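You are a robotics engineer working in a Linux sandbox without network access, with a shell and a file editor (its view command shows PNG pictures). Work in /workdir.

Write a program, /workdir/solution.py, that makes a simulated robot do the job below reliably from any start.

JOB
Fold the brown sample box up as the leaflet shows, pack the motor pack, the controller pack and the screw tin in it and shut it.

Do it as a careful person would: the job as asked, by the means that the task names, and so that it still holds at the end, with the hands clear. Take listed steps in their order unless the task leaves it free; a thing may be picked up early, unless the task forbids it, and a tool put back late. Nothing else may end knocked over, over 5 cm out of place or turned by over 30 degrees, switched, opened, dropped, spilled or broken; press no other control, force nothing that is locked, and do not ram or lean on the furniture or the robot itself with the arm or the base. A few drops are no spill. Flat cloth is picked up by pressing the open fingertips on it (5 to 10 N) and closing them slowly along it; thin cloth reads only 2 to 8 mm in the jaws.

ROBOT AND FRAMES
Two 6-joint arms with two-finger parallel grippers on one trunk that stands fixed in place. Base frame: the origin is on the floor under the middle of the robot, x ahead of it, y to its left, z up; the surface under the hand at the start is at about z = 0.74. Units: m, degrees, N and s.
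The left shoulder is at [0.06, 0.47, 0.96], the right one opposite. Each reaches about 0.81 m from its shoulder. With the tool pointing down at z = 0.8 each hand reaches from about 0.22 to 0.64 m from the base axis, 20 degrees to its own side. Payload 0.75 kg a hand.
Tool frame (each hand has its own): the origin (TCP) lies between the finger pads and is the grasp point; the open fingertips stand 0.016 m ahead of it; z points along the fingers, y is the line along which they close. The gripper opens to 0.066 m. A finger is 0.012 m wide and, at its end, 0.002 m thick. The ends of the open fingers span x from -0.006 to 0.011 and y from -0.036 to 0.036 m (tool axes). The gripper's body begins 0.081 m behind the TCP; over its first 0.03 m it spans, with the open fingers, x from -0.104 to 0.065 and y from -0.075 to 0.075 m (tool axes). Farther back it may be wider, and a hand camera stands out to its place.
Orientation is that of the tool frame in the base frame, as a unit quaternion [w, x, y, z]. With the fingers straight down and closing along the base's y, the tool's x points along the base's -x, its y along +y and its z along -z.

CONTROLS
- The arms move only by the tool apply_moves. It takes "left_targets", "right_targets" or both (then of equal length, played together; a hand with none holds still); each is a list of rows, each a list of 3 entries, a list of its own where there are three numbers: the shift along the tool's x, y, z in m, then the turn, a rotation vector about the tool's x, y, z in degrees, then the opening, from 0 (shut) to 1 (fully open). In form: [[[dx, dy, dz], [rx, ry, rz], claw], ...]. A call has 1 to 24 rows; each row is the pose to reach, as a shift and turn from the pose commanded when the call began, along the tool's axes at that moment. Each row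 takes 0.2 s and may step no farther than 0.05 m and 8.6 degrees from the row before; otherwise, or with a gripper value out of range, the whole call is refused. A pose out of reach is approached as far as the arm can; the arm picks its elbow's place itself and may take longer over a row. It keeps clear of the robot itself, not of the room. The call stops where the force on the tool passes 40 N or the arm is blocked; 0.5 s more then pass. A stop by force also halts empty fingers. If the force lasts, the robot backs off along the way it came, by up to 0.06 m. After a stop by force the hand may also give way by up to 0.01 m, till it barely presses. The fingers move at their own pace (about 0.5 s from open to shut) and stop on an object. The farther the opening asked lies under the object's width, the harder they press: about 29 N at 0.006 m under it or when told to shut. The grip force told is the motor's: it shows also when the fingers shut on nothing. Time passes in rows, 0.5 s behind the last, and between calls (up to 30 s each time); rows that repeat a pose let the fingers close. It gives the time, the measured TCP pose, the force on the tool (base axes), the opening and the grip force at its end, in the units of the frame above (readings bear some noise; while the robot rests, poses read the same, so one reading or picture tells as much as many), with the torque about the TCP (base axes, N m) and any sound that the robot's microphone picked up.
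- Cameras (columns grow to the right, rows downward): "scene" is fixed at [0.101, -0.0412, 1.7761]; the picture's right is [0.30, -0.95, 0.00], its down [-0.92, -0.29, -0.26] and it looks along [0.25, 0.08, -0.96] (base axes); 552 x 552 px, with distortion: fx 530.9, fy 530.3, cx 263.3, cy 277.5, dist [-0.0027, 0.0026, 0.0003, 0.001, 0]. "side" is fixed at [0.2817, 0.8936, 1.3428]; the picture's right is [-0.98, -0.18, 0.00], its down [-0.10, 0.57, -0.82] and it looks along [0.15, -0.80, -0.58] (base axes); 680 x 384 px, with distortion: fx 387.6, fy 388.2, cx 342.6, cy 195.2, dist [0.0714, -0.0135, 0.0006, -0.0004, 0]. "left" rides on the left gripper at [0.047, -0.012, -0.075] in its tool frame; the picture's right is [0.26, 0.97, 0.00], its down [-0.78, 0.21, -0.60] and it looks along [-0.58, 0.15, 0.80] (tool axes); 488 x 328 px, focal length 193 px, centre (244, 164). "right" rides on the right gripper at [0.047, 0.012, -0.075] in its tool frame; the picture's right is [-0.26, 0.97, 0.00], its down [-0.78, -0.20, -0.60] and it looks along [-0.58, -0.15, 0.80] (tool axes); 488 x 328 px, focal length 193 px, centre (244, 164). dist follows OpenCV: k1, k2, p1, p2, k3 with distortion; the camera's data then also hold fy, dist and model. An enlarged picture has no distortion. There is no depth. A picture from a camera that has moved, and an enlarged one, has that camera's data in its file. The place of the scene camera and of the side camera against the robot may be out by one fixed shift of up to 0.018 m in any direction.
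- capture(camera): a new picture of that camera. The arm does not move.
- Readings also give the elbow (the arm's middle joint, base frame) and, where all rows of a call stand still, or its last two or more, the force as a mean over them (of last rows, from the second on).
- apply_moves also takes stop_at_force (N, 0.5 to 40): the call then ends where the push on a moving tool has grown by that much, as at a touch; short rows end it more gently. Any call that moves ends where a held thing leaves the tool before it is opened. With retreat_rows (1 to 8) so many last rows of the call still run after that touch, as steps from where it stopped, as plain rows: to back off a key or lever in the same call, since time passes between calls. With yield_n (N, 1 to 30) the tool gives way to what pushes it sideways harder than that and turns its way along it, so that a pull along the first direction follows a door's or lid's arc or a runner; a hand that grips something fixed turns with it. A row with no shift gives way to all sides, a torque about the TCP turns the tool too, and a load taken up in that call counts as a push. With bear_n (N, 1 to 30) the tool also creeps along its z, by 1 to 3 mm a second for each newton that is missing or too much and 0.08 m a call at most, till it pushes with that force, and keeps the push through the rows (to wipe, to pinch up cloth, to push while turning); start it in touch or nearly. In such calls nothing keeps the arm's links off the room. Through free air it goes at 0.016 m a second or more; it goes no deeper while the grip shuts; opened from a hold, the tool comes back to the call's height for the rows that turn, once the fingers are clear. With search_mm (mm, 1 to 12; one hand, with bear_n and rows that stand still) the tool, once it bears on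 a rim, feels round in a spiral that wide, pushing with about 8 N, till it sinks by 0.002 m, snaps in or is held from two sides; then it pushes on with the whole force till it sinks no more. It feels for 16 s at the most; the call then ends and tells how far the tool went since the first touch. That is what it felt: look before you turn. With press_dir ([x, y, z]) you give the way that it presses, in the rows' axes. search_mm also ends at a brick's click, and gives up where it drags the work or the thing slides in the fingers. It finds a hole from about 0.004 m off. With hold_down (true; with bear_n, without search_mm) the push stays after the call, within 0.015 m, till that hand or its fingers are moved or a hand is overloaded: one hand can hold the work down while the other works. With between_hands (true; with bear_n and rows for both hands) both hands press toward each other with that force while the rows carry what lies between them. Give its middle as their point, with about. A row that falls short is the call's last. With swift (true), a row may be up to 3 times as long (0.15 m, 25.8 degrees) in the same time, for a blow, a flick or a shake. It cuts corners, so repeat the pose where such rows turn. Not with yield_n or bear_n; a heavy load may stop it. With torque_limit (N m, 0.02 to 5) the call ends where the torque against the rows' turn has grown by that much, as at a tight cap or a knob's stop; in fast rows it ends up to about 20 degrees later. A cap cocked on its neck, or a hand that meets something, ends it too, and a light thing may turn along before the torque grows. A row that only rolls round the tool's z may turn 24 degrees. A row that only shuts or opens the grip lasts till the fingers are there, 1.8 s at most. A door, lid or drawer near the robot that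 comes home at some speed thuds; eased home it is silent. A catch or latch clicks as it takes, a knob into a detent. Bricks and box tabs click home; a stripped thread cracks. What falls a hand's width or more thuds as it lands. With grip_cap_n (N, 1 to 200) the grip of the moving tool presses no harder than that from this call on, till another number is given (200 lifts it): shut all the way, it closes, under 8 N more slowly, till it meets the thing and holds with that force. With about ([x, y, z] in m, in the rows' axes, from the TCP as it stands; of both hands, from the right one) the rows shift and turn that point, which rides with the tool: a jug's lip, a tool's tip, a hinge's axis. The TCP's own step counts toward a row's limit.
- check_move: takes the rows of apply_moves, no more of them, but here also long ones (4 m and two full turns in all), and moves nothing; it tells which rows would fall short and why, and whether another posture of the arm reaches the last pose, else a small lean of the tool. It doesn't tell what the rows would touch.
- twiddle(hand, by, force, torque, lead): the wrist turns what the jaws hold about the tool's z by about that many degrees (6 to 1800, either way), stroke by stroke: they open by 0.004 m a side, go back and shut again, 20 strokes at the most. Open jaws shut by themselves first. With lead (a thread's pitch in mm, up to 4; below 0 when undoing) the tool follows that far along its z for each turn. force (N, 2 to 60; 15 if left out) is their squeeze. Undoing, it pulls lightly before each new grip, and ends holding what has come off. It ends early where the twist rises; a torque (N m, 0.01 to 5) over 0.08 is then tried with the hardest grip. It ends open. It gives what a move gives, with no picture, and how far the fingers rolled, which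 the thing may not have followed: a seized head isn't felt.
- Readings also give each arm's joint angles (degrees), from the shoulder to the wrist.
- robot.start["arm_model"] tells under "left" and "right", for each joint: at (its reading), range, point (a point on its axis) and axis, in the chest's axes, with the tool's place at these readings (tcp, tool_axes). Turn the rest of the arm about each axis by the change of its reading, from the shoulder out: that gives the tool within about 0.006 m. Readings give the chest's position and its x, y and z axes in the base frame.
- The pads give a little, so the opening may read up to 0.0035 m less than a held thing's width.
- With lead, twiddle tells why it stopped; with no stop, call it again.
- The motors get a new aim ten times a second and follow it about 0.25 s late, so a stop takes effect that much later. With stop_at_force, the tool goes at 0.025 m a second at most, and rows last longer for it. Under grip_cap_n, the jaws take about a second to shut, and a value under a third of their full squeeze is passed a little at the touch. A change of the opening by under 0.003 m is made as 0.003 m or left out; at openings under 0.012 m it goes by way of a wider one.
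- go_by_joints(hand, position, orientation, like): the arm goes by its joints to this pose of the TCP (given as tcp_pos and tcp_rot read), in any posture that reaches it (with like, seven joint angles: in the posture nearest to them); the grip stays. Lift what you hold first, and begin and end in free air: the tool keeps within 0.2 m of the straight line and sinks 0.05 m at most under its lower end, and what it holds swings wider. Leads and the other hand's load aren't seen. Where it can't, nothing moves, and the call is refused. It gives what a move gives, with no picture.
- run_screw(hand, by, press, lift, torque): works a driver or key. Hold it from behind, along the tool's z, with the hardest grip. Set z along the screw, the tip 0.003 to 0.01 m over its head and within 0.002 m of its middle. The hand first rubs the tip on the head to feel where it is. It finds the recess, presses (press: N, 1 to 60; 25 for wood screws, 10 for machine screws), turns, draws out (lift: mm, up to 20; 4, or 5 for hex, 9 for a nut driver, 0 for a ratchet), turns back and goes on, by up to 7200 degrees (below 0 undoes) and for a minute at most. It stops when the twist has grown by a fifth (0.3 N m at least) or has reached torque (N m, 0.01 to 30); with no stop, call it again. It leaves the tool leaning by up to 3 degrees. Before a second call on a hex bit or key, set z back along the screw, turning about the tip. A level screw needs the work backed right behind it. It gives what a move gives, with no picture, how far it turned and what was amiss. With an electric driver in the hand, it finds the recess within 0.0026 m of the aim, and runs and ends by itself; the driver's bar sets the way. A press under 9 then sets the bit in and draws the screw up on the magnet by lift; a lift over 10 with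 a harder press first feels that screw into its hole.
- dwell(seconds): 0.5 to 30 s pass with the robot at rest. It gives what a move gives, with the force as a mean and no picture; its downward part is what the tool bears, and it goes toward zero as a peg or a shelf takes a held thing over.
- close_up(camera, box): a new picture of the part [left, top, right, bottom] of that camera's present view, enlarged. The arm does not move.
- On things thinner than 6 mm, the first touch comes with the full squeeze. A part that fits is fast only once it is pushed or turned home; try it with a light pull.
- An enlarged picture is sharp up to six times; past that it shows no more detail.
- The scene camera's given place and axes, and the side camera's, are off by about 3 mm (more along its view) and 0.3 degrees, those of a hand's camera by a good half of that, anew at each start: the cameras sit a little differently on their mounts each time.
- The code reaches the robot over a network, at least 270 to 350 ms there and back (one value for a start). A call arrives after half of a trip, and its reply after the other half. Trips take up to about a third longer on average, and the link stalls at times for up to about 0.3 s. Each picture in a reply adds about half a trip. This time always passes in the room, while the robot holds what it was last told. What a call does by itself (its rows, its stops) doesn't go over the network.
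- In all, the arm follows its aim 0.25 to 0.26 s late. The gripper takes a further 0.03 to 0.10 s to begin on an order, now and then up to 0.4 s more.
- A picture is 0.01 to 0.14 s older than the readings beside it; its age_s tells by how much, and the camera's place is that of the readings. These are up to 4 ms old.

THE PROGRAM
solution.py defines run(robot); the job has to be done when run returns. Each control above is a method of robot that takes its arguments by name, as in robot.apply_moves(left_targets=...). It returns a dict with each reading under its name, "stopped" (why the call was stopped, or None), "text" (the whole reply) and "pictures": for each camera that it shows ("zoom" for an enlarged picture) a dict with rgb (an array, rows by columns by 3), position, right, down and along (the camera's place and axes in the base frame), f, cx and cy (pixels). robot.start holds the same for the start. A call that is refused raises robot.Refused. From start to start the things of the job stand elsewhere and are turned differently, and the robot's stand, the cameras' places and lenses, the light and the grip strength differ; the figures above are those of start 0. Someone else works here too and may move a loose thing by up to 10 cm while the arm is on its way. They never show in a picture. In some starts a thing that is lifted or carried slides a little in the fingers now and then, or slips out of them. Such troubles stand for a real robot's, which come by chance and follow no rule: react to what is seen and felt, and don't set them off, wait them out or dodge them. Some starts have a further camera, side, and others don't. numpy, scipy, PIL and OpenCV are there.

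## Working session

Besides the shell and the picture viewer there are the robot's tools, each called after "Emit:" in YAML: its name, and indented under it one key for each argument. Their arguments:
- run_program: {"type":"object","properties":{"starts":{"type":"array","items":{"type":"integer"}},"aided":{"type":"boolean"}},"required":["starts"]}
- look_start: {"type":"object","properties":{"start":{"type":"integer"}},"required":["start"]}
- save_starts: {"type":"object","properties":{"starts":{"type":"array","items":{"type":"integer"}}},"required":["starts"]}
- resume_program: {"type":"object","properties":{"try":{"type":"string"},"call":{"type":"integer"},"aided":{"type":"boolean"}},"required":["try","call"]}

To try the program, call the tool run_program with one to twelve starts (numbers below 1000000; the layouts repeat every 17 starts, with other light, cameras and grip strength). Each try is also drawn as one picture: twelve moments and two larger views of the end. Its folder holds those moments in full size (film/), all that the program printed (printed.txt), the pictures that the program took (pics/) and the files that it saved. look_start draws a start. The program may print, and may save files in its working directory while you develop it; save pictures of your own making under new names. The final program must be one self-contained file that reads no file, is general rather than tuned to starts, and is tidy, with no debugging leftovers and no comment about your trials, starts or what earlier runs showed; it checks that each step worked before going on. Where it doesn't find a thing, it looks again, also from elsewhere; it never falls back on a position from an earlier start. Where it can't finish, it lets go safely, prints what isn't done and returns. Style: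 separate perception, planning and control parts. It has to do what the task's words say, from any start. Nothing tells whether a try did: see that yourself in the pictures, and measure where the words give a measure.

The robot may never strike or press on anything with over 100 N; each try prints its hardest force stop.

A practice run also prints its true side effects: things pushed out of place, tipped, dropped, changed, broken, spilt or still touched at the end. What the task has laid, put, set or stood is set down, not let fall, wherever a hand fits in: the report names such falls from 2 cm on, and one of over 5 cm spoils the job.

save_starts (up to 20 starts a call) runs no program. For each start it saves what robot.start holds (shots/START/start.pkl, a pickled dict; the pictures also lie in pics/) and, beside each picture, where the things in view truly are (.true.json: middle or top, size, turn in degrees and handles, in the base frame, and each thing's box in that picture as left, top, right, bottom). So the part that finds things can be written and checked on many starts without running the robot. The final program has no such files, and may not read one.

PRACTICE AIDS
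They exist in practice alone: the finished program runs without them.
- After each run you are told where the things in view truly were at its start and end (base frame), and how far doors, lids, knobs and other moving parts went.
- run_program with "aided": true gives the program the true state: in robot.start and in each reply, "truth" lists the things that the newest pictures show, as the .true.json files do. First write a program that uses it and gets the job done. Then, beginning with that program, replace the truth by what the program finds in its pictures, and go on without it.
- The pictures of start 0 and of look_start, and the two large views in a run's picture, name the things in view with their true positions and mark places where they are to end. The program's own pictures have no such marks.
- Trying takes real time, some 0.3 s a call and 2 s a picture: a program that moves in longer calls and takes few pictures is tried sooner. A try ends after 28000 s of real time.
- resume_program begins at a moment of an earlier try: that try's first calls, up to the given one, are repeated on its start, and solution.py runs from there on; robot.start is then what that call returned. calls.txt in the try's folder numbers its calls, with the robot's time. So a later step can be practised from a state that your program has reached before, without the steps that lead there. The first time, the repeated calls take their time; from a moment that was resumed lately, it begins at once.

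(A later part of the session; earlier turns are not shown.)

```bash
        return cKDTree(points[points[:, 2] > TABLE + height])

    def travel(self, hand, goal):
        loose = self.obstacles()
        other = cKDTree(gripper_points(*self.rig.arms[HANDS[hand == "left"]].aim()[:3]))

        def clearance(points):
            gaps = np.minimum(loose.query(points)[0] - 0.005, other.query(points)[0] - 0.02)
            return np.minimum(self.room.clearance(points), gaps / MM)

        self.rig.travel(hand, goal, clearance)

    def park(self, hand):
        if np.linalg.norm(self.rig.arms[hand].aim().position - PARKS[hand].position) > 0.05:
            self.travel(hand, PARKS[hand])

    def clear_hands(self):
        for step, hand in product((self.rig.withdraw, self.park), HANDS[::-1]):
            try:
                step(hand)
            except Trouble as trouble:
                print(f"the {hand} hand is not clear: {trouble}")

    def follow(self, path, *legs, **options):
        ways = [w for leg in legs for w in path.legs[leg]]
        return self.rig.move({path.hand: placed(self.box, ways)}, **options)

    def approach(self, paths, held=False):
        """Brings a hand to the start of its work. A box that is not held may have been moved meanwhile."""
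        for _ in range(3):
            path, before = self.room.choose(paths, [self.box]), self.box
            hover = placed(self.box, path.legs["hover"])
            self.travel(path.hand, hover[0])
            if not held:
                self.look(path.hand)
            if before.distance(self.box) < 0.015:
                if len(hover) > 1 or before.distance(self.box) > 0.002:
                    self.follow(path, "hover")
                return path
        raise Trouble("the box keeps moving")

    def pinch(self, path, cap):
        """Closes on a wall from above."""
        self.follow(path, "grip", hold=1, cap=NO_CAP)
        self.follow(path, "shut", cap=cap)
        if not 0.0008 < self.rig.opening(path.hand) < 0.014:
            raise Trouble("the fingers have missed the card")

    def make_room(self):
        """Puts the things out of the way, and the box where the hands can do this stage."""
        for _ in range(3):
            goal, path = self.box_planner.next_place(self.done, self.box)
            if self.done == 0 or path:
                self.clear_things()
            if path is None:
                return
            self.move_box(path, goal)

    def move_box(self, path, goal):
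        self.park(HANDS[path.hand == "left"])
        self.approach([path])
        if "shut" in path.legs:
            self.pinch(path, 14)
            steps = passage(self.box, goal)
        else:
            self.follow(path, "grip", "hold", step=0.004, hold=1)
            steps = passage(self.box, goal._replace(yaw=self.box.yaw))
        if self.room.of_path(path, steps).min() < -5:
            raise Trouble("the box is out of reach")
        self.rig.move({path.hand: [placed(step, path.legs["hold"])[0] for step in steps]},
                      step=0.012, turn_step=3, hold=1)
        self.box = steps[-1]
        self.follow(path, "leave", step=0.025 if "shut" in path.legs else 0.01)
        self.look(path.hand)

    # ---------------------------------------------------------- the things

    def clear_things(self):
        last = len(self.stages) - 1
        if len(self.packed) == len(ITEMS):
            return
        if self.done:
            self.check_items()
        area = self.box_planner.needed_area(self.done, self.box, last)
        tree = cKDTree(area)
        for _ in range(12):
            blocking = [name for name, place in self.items.items() if name not in self.packed
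                        and tree.query(place.to_base(item_rim(name)[0])[:, :2])[0].min() < 0.01]
            if not blocking:
                return
            blocking.sort(key=lambda name: self.items[name].y)
            self.shift_one(blocking, area)
        raise Trouble("the things cannot be got out of the way")

    def shift_one(self, names, area):
        """Moves the first of the things that can be grasped, else slides one."""
        box_area = box_points(self.box, self.angles, 0.008)[:, :2]
        for name, grasping in product(names, (True,)):
            others = [place for other, place in self.items.items() if other != name]
            transfer = self.item_planner.aside(name, self.items[name], area, others, box_area, self.obstacles(name))
            if transfer and transfer.steps[0].distance(transfer.steps[-1], 0) > 0.015:
                return self.carry(name, transfer, 0)
        for name in names:
            taken = np.vstack([box_area] + [item_points(other, place)[:, :2]
                                            for other, place in self.items.items() if other != name])
            transfer = self.item_planner.nudge(name, self.items[name], taken, self.obstacles(name))
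            if transfer:
                return self.slide(name, transfer)
        raise Trouble(f"no hand can get at the {names[0]}")

    def reach_for(self, name, transfer):
        """Hovers over a thing and looks. Returns the steps, fitted to where it lies, or None if it is gone."""
        path, steps = transfer
        self.park(HANDS[path.hand == "left"])
        self.travel(path.hand, placed(steps[0], path.legs["hover"])[0])
        known = self.items[name]
        score, seen = fit_item(self.eyes.from_hand(path.hand), name, known, turn=15)
        dev_note("reach", name, score, np.subtract(seen, known))  # DEV
        if score < 0.45:
            self.refind(name, path.hand)
            return None
        change = np.subtract(seen, known)
        return [Place(*(step + share * change)) for step, share in zip(steps, np.linspace(1, 0, len(steps)))]

    def refind(self, name, hand):
        self.rig.withdraw(hand)
        self.park(hand)
        self.find_items([name])

    def slide(self, name, transfer):
        path, steps = transfer.path, self.reach_for(name, transfer)
        if steps:
            self.rig.move({path.hand: placed(steps[0], path.legs["grip"] + path.legs["hold"])}, step=0.006, hold=1)
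            self.rig.move({path.hand: [placed(step, path.legs["hold"])[0] for step in steps]}, step=0.01, hold=1)
            self.rig.move({path.hand: placed(steps[-1], path.legs["leave"])}, step=0.01)
            self.refind(name, path.hand)

    def carry(self, name, transfer, floor):
        """Takes a thing, carries it as low as what lies between allows, and sets it down."""
        path, steps = transfer.path, self.reach_for(name, transfer)
        if not steps:
            return False
        hand, grasp, width = path.hand, path.legs["grip"][0], ITEMS[name].width

        def at(step, height, **changes):
            return placed(step, [raised(grasp, height, **changes)])[0]

        self.rig.move({hand: [at(steps[0], 0.03), at(steps[0], 0)]}, step=0.012)
        self.rig.move({hand: [at(steps[0], 0, claw=0)]}, hold=4, cap=14)
        gap = self.rig.opening(hand)
        points = self.obstacles(name, 0).data
        near = [np.linalg.norm(points[:, :2] - step[:2], axis=1) < 0.075 for step in steps]
        heights = [points[close, 2].max(initial=TABLE) - TABLE + 0.012 for close in near]
        held = (abs(gap - width) < 0.007
                and self.rig.move({hand: [at(step, height, claw=0) for step, height in zip(steps, heights)]}, step=0.02)
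                and self.rig.opening(hand) > gap - 0.005)
        if held:
            down = at(steps[-1], floor, claw=0)._replace(push=vec(0, 0, -3))
            held = self.rig.move({hand: [at(steps[-1], floor + 0.01, claw=0), down]}, step=0.008, hold=1)
        dev_note("carried", name, gap, held, self.rig.opening(hand))  # DEV
        if not held:
            self.refind(name, hand)
            return False
        self.rig.move({hand: [down._replace(claw=min(FULL, gap + 0.013))]}, hold=2)
        self.rig.move({hand: [at(steps[-1], 0.07, claw=min(FULL, gap + 0.013))]}, step=0.015)
        expected = steps[-1]._replace(yaw=self.items[name].yaw + steps[-1].yaw - transfer.steps[0].yaw)
        score, self.items[name] = fit_item(self.eyes.from_hand(hand), name, expected, floor, turn=15)
        dev_note("laid", name, score, np.subtract(self.items[name], expected))  # DEV
        if score < 0.4:
            self.refind(name, hand)
        return True

    def lies_packed(self, name):
        """Whether a thing lies in the box, clear of where the wings and the flap go."""
        x, y, _ = self.box.to_own(self.items[name].to_base(item_rim(name)[0])).T
        return np.abs(x).max() < 0.082 and -0.06 < y.min() and y.max() < 0.069

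    def pack(self, _stage):
        self.park("left")
        self.look()
        self.check_items()
        for name in ITEMS:
            for _ in range(7):
                if self.lies_packed(name):
                    break
                transfer = self.item_planner.into_box(name, self.items[name], self.box, self.obstacles(name))
                if transfer:
                    self.carry(name, transfer, CARD)
                else:
                    self.shift_one([name], box_points(self.box, self.angles)[:, :2])
            else:
                raise Trouble(f"the {name} is not in the box")
        self.packed = list(ITEMS)
        self.items = {}

    # ------------------------------------------------------------- folding

    def fold_up(self, paths, enough, goal):
        """Raises a flat panel, stroke by stroke, until it rests at `enough` or more."""
        name = paths[0].name
        self.park(HANDS[paths[0].hand == "left"])
        folder, before = None, None
        for _ in range(7):
            if self.angles[name] >= enough:
                return folder
            if folder is None or self.rig.arms[folder.hand].in_doubt:
                folder = Folder(self, self.room.choose(paths, [self.box]))
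                before = self.box
                folder.hover(self.angles[name])
                self.look(folder.hand)
                if before.distance(self.box) > 0.012:
                    folder = None
                    continue
            angle = folder.lift() if self.angles[name] < 6 else folder.turn(self.angles[name], goal)
            self.look(folder.hand, [name], angles={name: angle or 0})
        raise Trouble(f"the {name} does not stay up")

    def fold_side(self, stage):
        self.fold_up(stage.paths["fold"], 66, 137)

    def fold_wing(self, stage):
        name = stage.name
        folder = self.fold_up(stage.paths["fold"], 70, 170)
        for _ in range(3):
            if self.angles[name] >= 87:
                return
            if folder is None or self.rig.arms[folder.hand].in_doubt:
                folder = Folder(self, self.room.choose(stage.paths["fold"], [self.box]))
                folder.hover(self.angles[name])
                self.look(folder.hand)
            self.look(folder.hand, [name], angles={name: folder.flatten()})
        if self.angles[name] < 85:
            raise Trouble(f"the {name} does not stay upright")

    def fold_flap(self, stage):
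        self.fold_up(stage.paths["fold"], 33, 105)

    def work_on_ears(self, stage, leg, result, enough, **options):
        """One hand holds the box down while the other does each ear that needs it."""
        ears = [name for name in stage.paths if name != "hold"]
        self.park(stage.paths[ears[0]][0].hand) if self.rig.arms[stage.paths[ears[0]][0].hand].in_doubt else None
        holder = self.approach(stage.paths["hold"])
        self.follow(holder, "hold", step=0.005)
        for name in ears:
            for _ in range(2):
                if self.angles[name] < enough:
                    path = self.approach(stage.paths[name])
                    self.follow(path, leg, cap=NO_CAP, **options)
                    self.follow(path, "leave", **options)
                    self.look(path.hand, [name], angles={name: result})
        self.follow(holder, "leave", step=0.012)
        if min(self.angles[name] for name in ears) < enough:
            raise Trouble("an ear does not stay in")

    def fold_ears(self, stage):
        self.work_on_ears(stage, "turn", 75, 60, turn_step=6.6)

    def tuck_ears(self, stage):
        self.work_on_ears(stage, "sweep", 88, 83, step=0.012)

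    def roll_front_wall(self, stage):
        """Raises the front wall, rolls the inner wall in and seats its tabs."""
        if self.angles["front wall"] < 60:
            self.fold_up(stage.paths["fold"], 7, 0)
            self.rig.withdraw("right")
            holder = self.approach(stage.paths["hold"])
            self.pinch(holder, 25)
            self.follow(holder, "hold")
            roll = self.approach(stage.paths["roll"])
            for leg in ("lift", "over", "down", "round"):
                self.follow(roll, leg, step=0.006, turn_step=4)
                if np.linalg.norm(self.rig.lag("right")) > 0.016:
                    raise Trouble("the finger is caught on the front wall")
            self.follow(roll, "pinch", step=0.004, turn_step=3, hold=3)
            self.follow(roll, "leave")
            self.follow(holder, "leave")
            self.park("left")
            self.look("right", ["front wall"], angles=stage.angles)
        self.rig.heard = ""
        for paths in (stage.paths["far tab"], seat_paths(-1), stage.paths["far tab"]):
            seat = self.approach(paths)
            self.follow(seat, "grip", step=0.01, cap=NO_CAP)
            self.follow(seat, "shut", hold=4)
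            for cap in (15, 10, 7, 5, 3):
                self.follow(seat, "press", hold=4, cap=cap)
            self.follow(seat, "leave")
            if self.rig.heard.count("click") >= 2:
                return
        raise Trouble("the tabs have not clicked into their slots")

    # ------------------------------------------------------------- the lid

    def raise_lid(self, stage):
        holder = self.approach(stage.paths["hold"])
        self.pinch(holder, 18)
        self.follow(holder, "hold")
        lifter = self.approach(raise_paths(self.angles["flap"]))
        self.pinch(lifter, 14)
        self.follow(lifter, "swing", "leave", step=0.015, turn_step=5)
        self.follow(holder, "leave")
        self.angles.update({"back wall": 18, "lid": 19})
        self.park("left")
        self.look("right", ["back wall", "lid", "flap"])
        if self.angles["back wall"] + self.angles["lid"] < 22:
            raise Trouble("the lid has not come up")

    def shut(self, stage):
        if self.angles["back wall"] + self.angles["lid"] < 22:
            self.raise_lid(stage)
        guide = self.approach(flap_push_paths(self.angles["flap"]))
        self.follow(guide, "stop", step=0.008)
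        pusher = self.approach(lid_push_paths(self.angles["back wall"], self.angles["lid"]), held=True)

        def both(left, right):
            legs = {"left": pusher.legs.get(left), "right": guide.legs.get(right) if isinstance(right, str) else right}
            self.rig.move({hand: placed(self.box, ways) for hand, ways in legs.items() if ways}, step=0.008, turn_step=4)

        def backing(*forces):
            return [guide.legs["stop"][0]._replace(push=vec(0, force, 0)) for force in forces]

        both("up", None)
        both("wall", backing(*np.linspace(0, 3, 16)))
        both("wings", backing(4))
        both("slack", backing(0))
        both(None, "over")
        self.look("right", ["lid"], angles={"back wall": 90, "lid": 69})
        if self.angles["lid"] < 58:
            raise Trouble("the lid has not come over")
        for leg in ("meet", "bend", "enter", "lower"):
            both(leg, leg)
        both(None, "top")
        both("home", "home")
        both("leave", None)
        both(None, "leave")
        self.angles.update(stage.angles)
        self.park("left")
        self.look("right", ["lid", "flap"])
        if self.angles["lid"] < 86:
            raise Trouble("the lid is not down")


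def run(robot):
    job = Job(robot)
    job = dev_start(job, robot)  # DEV
    try:
        job.run()
    except Trouble as trouble:
        if job.room is not None:
            job.clear_hands()
        print(f"Stopped: {trouble}. Not done: {', '.join(stage.name for stage in job.stages[job.done:])}.")
    else:
        print("The box is folded, packed and shut.")
    dev_end(job)  # DEV
E
cat >> src/3_paths.py <<'E'
def calibration_views(hand, blank, shift):
    """Hand poses, unlike each other and like those of the work, from which the blank shows."""
    if hand == "left":
        views = [(0.35, 0.15, 0.15, 0, 0, -70), (0.34, 0.08, 0.12, -15, 15, 0), (0.37, 0.05, 0.13, -10, 0, 90),
                 (0.36, -0.04, 0.12, -40, 10, 70), (0.34, -0.08, 0.12, -45, 20, 0), (0.37, -0.08, 0.14, -30, 0, -80)]
    else:
        views = [(0.37, 0.05, 0.14, 40, 0, 80), (0.35, 0.08, 0.12, 50, 20, 0), (0.37, 0.04, 0.12, 45, 10, -80),
                 (0.37, -0.05, 0.13, 30, 0, -60), (0.34, -0.05, 0.13, 35, 15, 0), (0.35, -0.12, 0.16, 15, 0, 70),
                 (0.4, -0.22, 0.22, 0, 0, 0)]
    x_shift = np.clip(blank.x - 0.38, 0, 0.08)
    return [Way(vec(x + x_shift, y + blank.y * (hand == "left"), z + shift),
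                rot_x(about_x) @ rot_y(about_y) @ DOWN @ rot_z(spin), FULL, np.zeros(3), TIP)
            for x, y, z, about_x, about_y, spin in views]


E
cat > dev/devblock.py <<'E'

# ---- development block (stripped from the final program)
import pickle as _pk, time as _tm, traceback as _tb, sys as _sys
DEVCFG = {}
D = dict(n=0, truth={}, pics=0, looks=[], t0=_tm.time(), job=None)
TRUE_NAMES = {n: n.replace("far", "right").replace("near", "left").replace(" wing", " lid wing").replace("flap", "lid flap") for n in PANELS}
_log = open("log.txt", "w")
np.set_printoptions(precision=4, suppress=True, linewidth=220)
_print = print
def print(*a):
    dev_note(*a)
    if not str(a[0]).startswith(("calib", "items")): _print(*[str(x)[:150] for x in a])
def dev_note(*a):
    _print(D["n"], *[round(float(x), 4) if isinstance(x, (float, np.floating)) else x for x in a], file=_log, flush=True)
def dev_take(reply):
    for t in reply.get("truth") or []:
        D["truth"][t["name"].replace("brown sample box", "").strip() or "box"] = dict(t, n=D["n"])
def dev_call(rig, name, reply):
    D["n"] += 1; dev_take(reply)
    if name in ("capture", "close_up"): D["pics"] += 1
def dev_true():
    return {n: D["truth"][t]["now"] for n, t in TRUE_NAMES.items() if t in D["truth"] and "now" in D["truth"][t]}
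def dev_short(a, ref=None):
    nm = lambda k: {"lid": "lid", "flap": "flap", "far wing": "fw_", "near wing": "nw_"}.get(k) or "".join(w[0] for w in k.split()).upper()
    return " ".join(f"{nm(k)}={v:.0f}" for k, v in a.items() if (abs(v) > .9 if ref is None else abs(v - ref.get(k, 0)) > 1.5))
def dev_moved(rig, parts, stopped):
    f = _sys._getframe(2); names = []
    while f and len(names) < 2:
        if f.f_code.co_name not in ("move", "follow", "both"): names.append(f.f_code.co_name)
        elif f.f_code.co_name == "follow": names.append("+".join(f.f_locals["legs"]))
        elif f.f_code.co_name == "both": names.append(str(f.f_locals["left"]))
        f = f.f_back
    a = dev_true(); b = D["truth"].get("box", {})
    s = " | ".join(f"{h[0]} lag {(rig.lag(h) * 1000).round().astype(int)} F {np.round(rig.readings[h + '_wrist_force']).astype(int)} op {rig.opening(h) * 1000:.1f}/{rig.readings[h + '_grasp_force']:.0f}" for h in parts)
    heard = [l for l in rig.readings["text"].splitlines() if "heard" in l]
    dev_note("/".join(names[::-1]), s, dev_short(a, D.get("shown", {})), *heard, *(["STOP " + stopped] if stopped else []))
    D["shown"] = {k: (v if abs(v - D.get("shown", {}).get(k, 0)) > 1.5 else D.get("shown", {}).get(k, 0)) for k, v in a.items()}
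def dev_angles(job):
    D["prior"] = (tuple(job.box), dict(job.angles))
    if DEVCFG.get("true_angles"): job.angles.update(dev_true())
def dev_looked(job, views, fit, creases):
    b = D["truth"].get("box"); e = ""
    if b: e = f"vs true {((np.array(fit.place[:2]) - b['centre'][:2]) * 1000).round(1)} {fit.place.yaw - b['yaw']:.1f} tilt {b.get('tilt')}"
    dev_note("LOOK", np.round(fit.place, 3), e, f"{fit.matched}/{fit.expected}", "hand", (fit.errors[1:] * 1000).round(1).ravel(), [(c, round(job.angles[c]), dev_true().get(c)) for c in creases])
    D["looks"].append(dict(n=D["n"], pics=D["pics"], stage=job.done, cams=[(v[0].position, v[0].axes, v[0].white, v[0].focal, v[0].centre) for v in views], prior=D["prior"], creases=list(creases), true=dev_true(), box=b, place=tuple(fit.place),
                           hands={h: tuple(job.rig.arms[h].aim()[:3]) for h in HANDS}, joints={h: job.rig.read_joints(h) for h in HANDS}, items={k: tuple(v) for k, v in job.items.items()}))
    _pk.dump(D["looks"], open("looks.pkl", "wb"))
def dev_items(job):
    dev_note("ITEMS", [(n[:3], np.round(p, 3), ((np.array(p[:2]) - D["truth"][n]["centre"][:2]) * 1000).round() if n in D["truth"] else None) for n, p in job.items.items()])
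class _P(_pk.Pickler):
    def reducer_override(self, o):
        if isinstance(o, type) and globals().get(o.__name__) is o and o.__name__ not in ("cKDTree", "Rotation"): return eval, (f"__import__('builtins')._DEVG['{o.__name__}']",)
        return NotImplemented
def dev_checkpoint(job):
    dev_note("STAGE", job.stages[job.done].name, "clock", job.rig.readings["clock"], "real", round(_tm.time() - D["t0"]), "cpu", round(_tm.process_time()))
    keep = dict(arms=job.rig.arms, err=job.eyes.scene_error, whites=job.eyes.whites, scene=job.eyes.scene_data, readings={k: v for k, v in job.rig.readings.items() if k != "pictures"}, table=job.room.table, leaflet=job.room.leaflet,
                own={k: v for k, v in vars(job).items() if k not in ("rig", "eyes", "stages", "room", "box_planner", "item_planner")}, truth=D["truth"], n=D["n"])
    _P(open(f"check{job.done}.pkl", "wb")).dump(keep)
    if job.done >= DEVCFG.get("until", 99): raise Trouble("dev stop")
def dev_start(job, robot):
    import builtins; builtins._DEVG = globals()
    dev_take(robot.start)
    if "resume" in DEVCFG:
        k = _pk.load(open("/workdir/runs/%s/check%d.pkl" % tuple(DEVCFG["resume"]), "rb"))
        job.rig.arms, job.eyes.scene_error, job.eyes.whites, job.eyes.scene_data = k["arms"], k["err"], k["whites"], k["scene"]
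        job.rig.readings = k["readings"]; vars(job).update(k["own"]); D["truth"] = k["truth"]; D["n"] = k["n"]
        for a in job.rig.arms.values(): a.in_doubt = True
        job.room = Room({h: a.linkage for h, a in job.rig.arms.items()}, k["table"], k["leaflet"])
        job.box_planner, job.item_planner = BoxPlanner(job.room, job.stages), ItemPlanner(job.room)
    return job
def dev_end(job):
    print("END", job.done, dev_short(dev_true()), f"clock {job.rig.readings['clock']:.0f} real {_tm.time() - D['t0']:.0f} cpu {_tm.process_time():.0f}")
_run = run
def run(robot):
    if "resume" in DEVCFG:
        robot.start = dict(_pk.load(open("/workdir/shots/0/start.pkl", "rb")), **{k: v for k, v in robot.start.items() if k != "pictures"})
    try: _run(robot)
    except Exception:
        dev_note(_tb.format_exc()); _print(_tb.format_exc()[-400:])
E
cat > build.py <<'E'
import glob,sys,json
s=''.join(open(f).read() for f in sorted(glob.glob('/workdir/src/[0-9]*.py')))
if sys.argv[1:2]==['final']:
    s=''.join(l for l in s.splitlines(True) if not l.rstrip().endswith('# DEV'))
else:
    s+=open('/workdir/dev/devblock.py').read().replace('DEVCFG = {}','DEVCFG = dict(%s)'%','.join(sys.argv[1:]))
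compile(s,'solution.py','exec'); open('/workdir/solution.py','w').write(s); print(len(s.splitlines()),'lines')
E
python3 build.py true_angles=1; grep -h -i "heard" runs/047_start0/printed.txt | head -3; df -h /workdir | tail -1
```

```text
2485 lines
185 3 [-1.9 -0.6 -2.8] [0. 0. 6.] 0.0092 4.3 ['heard: click, click'] [('front wall', 89.6), ('wall top', 80.4), ('inner wall', 100.0)] [0.391, 0.0, 0.742]
/dev/vda        252G  2.2G   80G   3% /
```

```bash
cd /workdir; ls; wc -l src/* dev/*.py build.py; cat build.py
```

```text
build.py
dev
pics
runs
shots
solution.py
src
start0
tools_truth.py
v
   208 src/0_common.py
   122 src/1_arm.py
   501 src/2_perception.py
   449 src/3_paths.py
   303 src/4_planner.py
   319 src/5_control.py
   504 src/6_job.py
    29 dev/chain2d.py
   175 dev/core.py
    79 dev/devblock.py
    32 dev/dry.py
    25 dev/kin.py
   104 dev/lib.py
    23 dev/load.py
    22 dev/mont.py
    49 dev/outline.py
    11 dev/plot.py
   340 dev/sk.py
    17 dev/t_plan.py
    26 dev/t_survey.py
    16 dev/vis.py
     7 build.py
  3361 total
import glob,sys,json
s=''.join(open(f).read() for f in sorted(glob.glob('/workdir/src/[0-9]*.py')))
if sys.argv[1:2]==['final']:
    s=''.join(l for l in s.splitlines(True) if not l.rstrip().endswith('# DEV'))
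else:
    s+=open('/workdir/dev/devblock.py').read().replace('DEVCFG = {}','DEVCFG = dict(%s)'%','.join(sys.argv[1:]))
compile(s,'solution.py','exec'); open('/workdir/solution.py','w').write(s); print(len(s.splitlines()),'lines')
```

```bash
cd /workdir; cat src/0_common.py src/1_arm.py
```

```text
"""Folds the flat sample box up, packs the three things into it and shuts it.

The file has five parts: geometry, perception, planning, control and the job.
Lengths are in metres, angles in degrees and forces in newtons, unless a name
or a comment says otherwise.
"""
from collections import namedtuple
from copy import copy
from itertools import product

import cv2
import numpy as np
from scipy.spatial import cKDTree
from scipy.spatial.transform import Rotation

# =============================================================================
# Geometry
# =============================================================================

TABLE = 0.74
UP = np.array([0.0, 0.0, 1.0])
HANDS = ("left", "right")


class Trouble(Exception):
    """A step cannot be done, or did not work."""


def vec(*values):
    return np.array(values, float)


def unit(v):
    return v / np.maximum(np.linalg.norm(v, axis=-1, keepdims=True), 1e-12)


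def dot(a, b):
    return (a * b).sum(-1)


def sin(angle):
    return np.sin(np.radians(angle))


def cos(angle):
    return np.cos(np.radians(angle))


def atan(y, x):
    return np.degrees(np.arctan2(y, x))


def wrap(angle, period=360):
    return (angle + period / 2) % period - period / 2


def axis_turn(axis, angle):
    """Rotation matrices about a coordinate axis; the angle may be an array."""
    i, j = (axis + 1) % 3, (axis + 2) % 3
    turn = np.zeros(np.shape(angle) + (3, 3))
    turn[..., axis, axis] = 1
    turn[..., i, i] = turn[..., j, j] = cos(angle)
    turn[..., j, i] = sin(angle)
    turn[..., i, j] = -sin(angle)
    return turn


def rot_x(angle):
    return axis_turn(0, angle)


def rot_y(angle):
    return axis_turn(1, angle)


def rot_z(angle):
    return axis_turn(2, angle)


def from_rotvec(rotvec):
    return Rotation.from_rotvec(np.radians(rotvec)).as_matrix()


def to_rotvec(matrix):
    return np.degrees(Rotation.from_matrix(matrix).as_rotvec())


def apply(matrices, vectors):
    return (matrices @ np.asarray(vectors)[..., None])[..., 0]


class Place(namedtuple("Place", "x y yaw")):
    """Where a thing lies on the table. Its own frame has z = 0 on the table."""

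    @property
    def origin(self):
        return vec(self.x, self.y, TABLE)

    @property
    def turn(self):
        return rot_z(self.yaw)

    def to_base(self, points):
        return np.asarray(points, float) @ self.turn.T + self.origin

    def to_own(self, points):
        return (np.asarray(points, float) - self.origin) @ self.turn

    def toward(self, other, share):
        return Place(*(vec(*self) + share * (vec(*other) - vec(*self))))

    def distance(self, other, arm=0.15):
        """How far a point `arm` away from the middle is moved, at the most."""
        turned = np.radians(abs(wrap(self.yaw - other.yaw)))
        return np.hypot(self.x - other.x, self.y - other.y) + arm * turned


# The box's frame has its origin under the middle of the base, y toward the lid
# and x toward the side that is far from the robot. Each panel hangs on its
# parent by a crease through `hinge`, from which it extends toward the azimuth
# `out`. Outlines are those of the flat blank; a fold angle of 0 is flat.
CARD = 0.003
Panel = namedtuple("Panel", "parent hinge out outline")


def blank_panels():
    def panel(parent, hinge, out, outline):
        outline = np.array(outline) / 1000
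        hull = cv2.convexHull(outline.astype(np.float32), returnPoints=False)[:, 0]
        return Panel(parent, vec(*hinge, 1000 * CARD / 2) / 1000, out, outline[hull])

    def across(*half):
        return list(half) + [(-x, y) for x, y in half]

    panels = {
        "base": panel(None, (0, 0), 0, across((91.5, -76.5), (91.5, 76.5))),
        "front wall": panel("base", (0, -76.5), -90, across((93, -76.5), (93, -126))),
        "wall top": panel("front wall", (0, -126), -90, across((89, -126), (89, -133))),
        "inner wall": panel("wall top", (0, -133), -90, across((89, -133), (86.3, -179))),
        "back wall": panel("base", (0, 76.5), 90, across((91, 76.5), (91, 125.7))),
        "lid": panel("back wall", (0, 125.7), 90, across((88, 125.7), (88, 268.4))),
        "flap": panel("lid", (0, 268.4), 90, across((82, 268.4), (71, 309))),
    }
    for side, sign, out in (("far", 1, 0), ("near", -1, 180)):
        for name, parent, hinge, way, outline in (
            ("side", "base", (91.5, 0), out,
             [(91.5, -73.5), (140.8, -73.5), (140.8, 73.5), (91.5, 73.5)]),
            ("front ear", side + " side", (116, -73.5), -90,
             [(94.3, -73.5), (94.3, -133), (129, -133), (139, -113.2), (139, -73.5)]),
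            ("back ear", side + " side", (116, 73.5), 90,
             [(94.3, 73.5), (139, 73.5), (139, 109.5), (129, 129), (94.3, 129)]),
            ("wing", "lid", (88.5, 197), out,
             [(88, 131.6), (103, 139), (111, 148), (120, 161), (128, 176.5), (128, 246), (88, 262)]),
            ("tab", "inner wall", (50, -179), -90,
             [(33, -179), (35, -182.3), (66, -182.3), (68, -179)]),
        ):
            panels[f"{side} {name}"] = panel(parent, (sign * hinge[0], hinge[1]), way,
                                             [(sign * x, y) for x, y in outline])
    return panels


PANELS = blank_panels()
SIDES = {"far": 1, "near": -1}


def crease_axis(panel):
    return vec(sin(panel.out), -cos(panel.out), 0)


def panel_frames(place, angles):
    """For each panel, the turn and shift that take flat points to the base frame."""
    frames = {}
    for name, panel in PANELS.items():
        turn, shift = frames[panel.parent] if panel.parent else (place.turn, place.origin)
        if angles.get(name):
            fold = from_rotvec(crease_axis(panel) * angles[name])
            turn, shift = turn @ fold, shift + turn @ (panel.hinge - fold @ panel.hinge)
        frames[name] = turn, shift
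    return frames


def box_corners(place, angles):
    """The corners of all panels, in the base frame."""
    return np.vstack([np.c_[PANELS[name].outline, np.full(len(PANELS[name].outline), CARD / 2)]
                      @ turn.T + shift for name, (turn, shift) in panel_frames(place, angles).items()])


# Length (along the thing's own x), width, height, and the turn after which it looks the same.
Item = namedtuple("Item", "length width height period")
ITEMS = {
    "motor pack": Item(0.052, 0.052, 0.022, 90),
    "controller pack": Item(0.072, 0.038, 0.020, 180),
    "screw tin": Item(0.042, 0.042, 0.020, 15),
}


def item_outline(name):
    item = ITEMS[name]
    if name == "screw tin":
        around = np.arange(0, 360, 22.5)
        return np.c_[cos(around), sin(around)] * item.width / 2
    return np.array([(1, 1), (-1, 1), (-1, -1), (1, -1)]) * vec(item.length, item.width) / 2


def item_radius(name):
    return np.linalg.norm(item_outline(name), axis=1).max()


# Tool frame: fingers straight down, closing along the base's y.
DOWN = np.diag([-1.0, 1.0, -1.0])
FULL = 0.066
TIP = vec(0.002, 0, 0.016)
# The robot's stand overhangs the table's near edge: its front, underside and top.
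STAND_FRONT, STAND_UNDER, STAND_TOP = 0.187, 0.795, 0.86


class Linkage:
    """Closed-form kinematics of one arm. Joint angles count alike for both arms."""

    MOVING = [0, 1, 3, 4, 5, 6]
    TOOL = np.array([[0.0, 0, 1], [0, 1, 0], [-1, 0, 0]])
    LEAST_BEND = 6

    def __init__(self, start, hand):
        model = start["arm_model"][hand]
        points = np.array(model["point"]) + start["chest position"]
        self.signs = vec(-1, 1, 1, -1, 1, -1) if hand == "left" else np.ones(6)
        self.limits = np.array(model["range"])[self.MOVING]
        self.limits[4, 0] = self.LEAST_BEND
        self.shoulder = points[1]
        upper = points[3] - points[1]
        self.upper = np.linalg.norm(upper)
        self.fore = np.linalg.norm(points[5] - points[3])
        self.hand = np.linalg.norm(vec(*model["tcp"]) + start["chest position"] - points[5])
        out = rot_z(self.from_readings(model["at"])[0])[:, 0]
        self.crook = atan(upper @ out, upper[2]) - model["at"][1]

    def from_readings(self, readings):
        return np.array(readings)[self.MOVING] * self.signs

    def to_readings(self, joints):
        return [float(a) for a in np.insert(joints * self.signs, 2, 0)]

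    def chain(self, joints):
        """TCP, tool axes, and a point on each joint's axis with that axis."""
        swing, lift, bend, roll, pitch, spin = np.moveaxis(joints, -1, 0)
        plane = rot_z(swing)
        elbow = self.shoulder + self.upper * (plane @ rot_y(lift + self.crook))[..., 2]
        fore = plane @ rot_y(lift + bend - 90)
        wrist = elbow + self.fore * fore[..., 0]
        bent = fore @ rot_x(roll) @ rot_y(pitch)
        shoulder = np.broadcast_to(self.shoulder, elbow.shape)
        points = np.stack([shoulder, shoulder, elbow, wrist, wrist, wrist], -2)
        axes = np.stack([plane[..., 2], plane[..., 1], plane[..., 1],
                         fore[..., 0], bent[..., 1], bent[..., 0]], -2)
        return wrist + self.hand * bent[..., 0], bent @ rot_x(spin) @ self.TOOL, points, axes

    def pose(self, joints):
        return self.chain(joints)[:2]

    def solve(self, position, turn):
        """Joint angles for tool poses, and how many degrees the tightest joint has to spare."""
        reach = position - self.hand * turn[..., 2] - self.shoulder
        out, up = np.hypot(reach[..., 0], reach[..., 1]), reach[..., 2]
        fold = (out**2 + up**2 - self.upper**2 - self.fore**2) / (2 * self.upper * self.fore)
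        elbow = np.degrees(np.arccos(np.clip(fold, -1, 1)))
        swing = atan(reach[..., 1], reach[..., 0])
        lift = atan(out, up) - atan(self.fore * sin(elbow), self.upper + self.fore * cos(elbow))
        wrist = np.swapaxes(rot_z(swing) @ rot_y(lift + elbow - 90), -1, -2) @ turn @ self.TOOL.T
        joints = np.stack([swing, lift - self.crook, elbow + self.crook,
                           atan(wrist[..., 1, 0], -wrist[..., 2, 0]),
                           np.degrees(np.arccos(np.clip(wrist[..., 0, 0], -1, 1))),
                           atan(wrist[..., 0, 1], wrist[..., 0, 2])], -1)
        spare = np.minimum(joints - self.limits[:, 0], self.limits[:, 1] - joints).min(-1)
        return joints, np.minimum(spare, (1 - fold) * 180 - 4)

    def weight_torques(self, joints):
        """Rough torques (N m) that the arm's own weight puts on its joints."""
        tcp, turn, points, axes = self.chain(joints)
        shoulder, elbow, wrist = points[..., 1, :], points[..., 2, :], points[..., 4, :]
        torques = np.zeros(np.shape(joints))
        for mass, middle, last in ((1.2, (shoulder + elbow) / 2, 1), (1.0, (elbow + wrist) / 2, 2),
                                   (0.4, wrist, 3), (0.9, tcp - 0.12 * turn[..., 2], 5)):
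            about = dot(np.cross(middle[..., None, :] - points, -9.8 * mass * UP), axes)
            torques[..., :last + 1] += about[..., :last + 1]
        return torques


class Misalignment:
    """How an arm and its camera truly stand against what the motors read.

    The 18 terms, in units of their usual size, are an offset and a sag under
    weight for each joint, and the shift and turn of the camera on its mount.
    """

    OFFSET = 2.0
    SAG = np.degrees([0, 0.002, 0.002, 0.006, 0.006, 0])
    MOUNT = vec(0.0015, 0.0015, 0.0015, 0.0035, 0.0035, 0.0035)

    def __init__(self, linkage):
        self.linkage = linkage
        self.terms = np.zeros(18)

    def bend(self, joints):
        sag = self.SAG * self.linkage.weight_torques(joints)
        return self.terms[:6] * self.OFFSET + self.terms[6:12] * sag

    def true_joints(self, motor_joints):
        return motor_joints + self.bend(motor_joints)

    def motor_joints(self, true_joints):
        return true_joints - self.bend(true_joints - self.bend(true_joints))

    def camera_error(self, joints, camera_position):
        """The shift and turn (radians) from the camera's read place to its true one."""
        read_tcp, read_turn = self.linkage.pose(joints)
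        tcp, turn = self.linkage.pose(self.true_joints(joints))
        mount = self.terms[12:] * self.MOUNT
        error = turn @ Rotation.from_rotvec(mount[3:]).as_matrix() @ read_turn.T
        position = tcp + turn @ ((camera_position - read_tcp) @ read_turn + mount[:3])
        return np.r_[position - camera_position, Rotation.from_matrix(error).as_rotvec()]

    def camera_jacobian(self, joints, camera_position):
        _, turn, points, axes = self.linkage.chain(self.true_joints(joints))
        by_joint = np.radians(np.vstack([np.cross(axes, camera_position - points).T, axes.T]))
        return np.hstack([by_joint * self.OFFSET,
                          by_joint * self.SAG * self.linkage.weight_torques(joints),
                          np.kron(np.eye(2), turn) * self.MOUNT])
```

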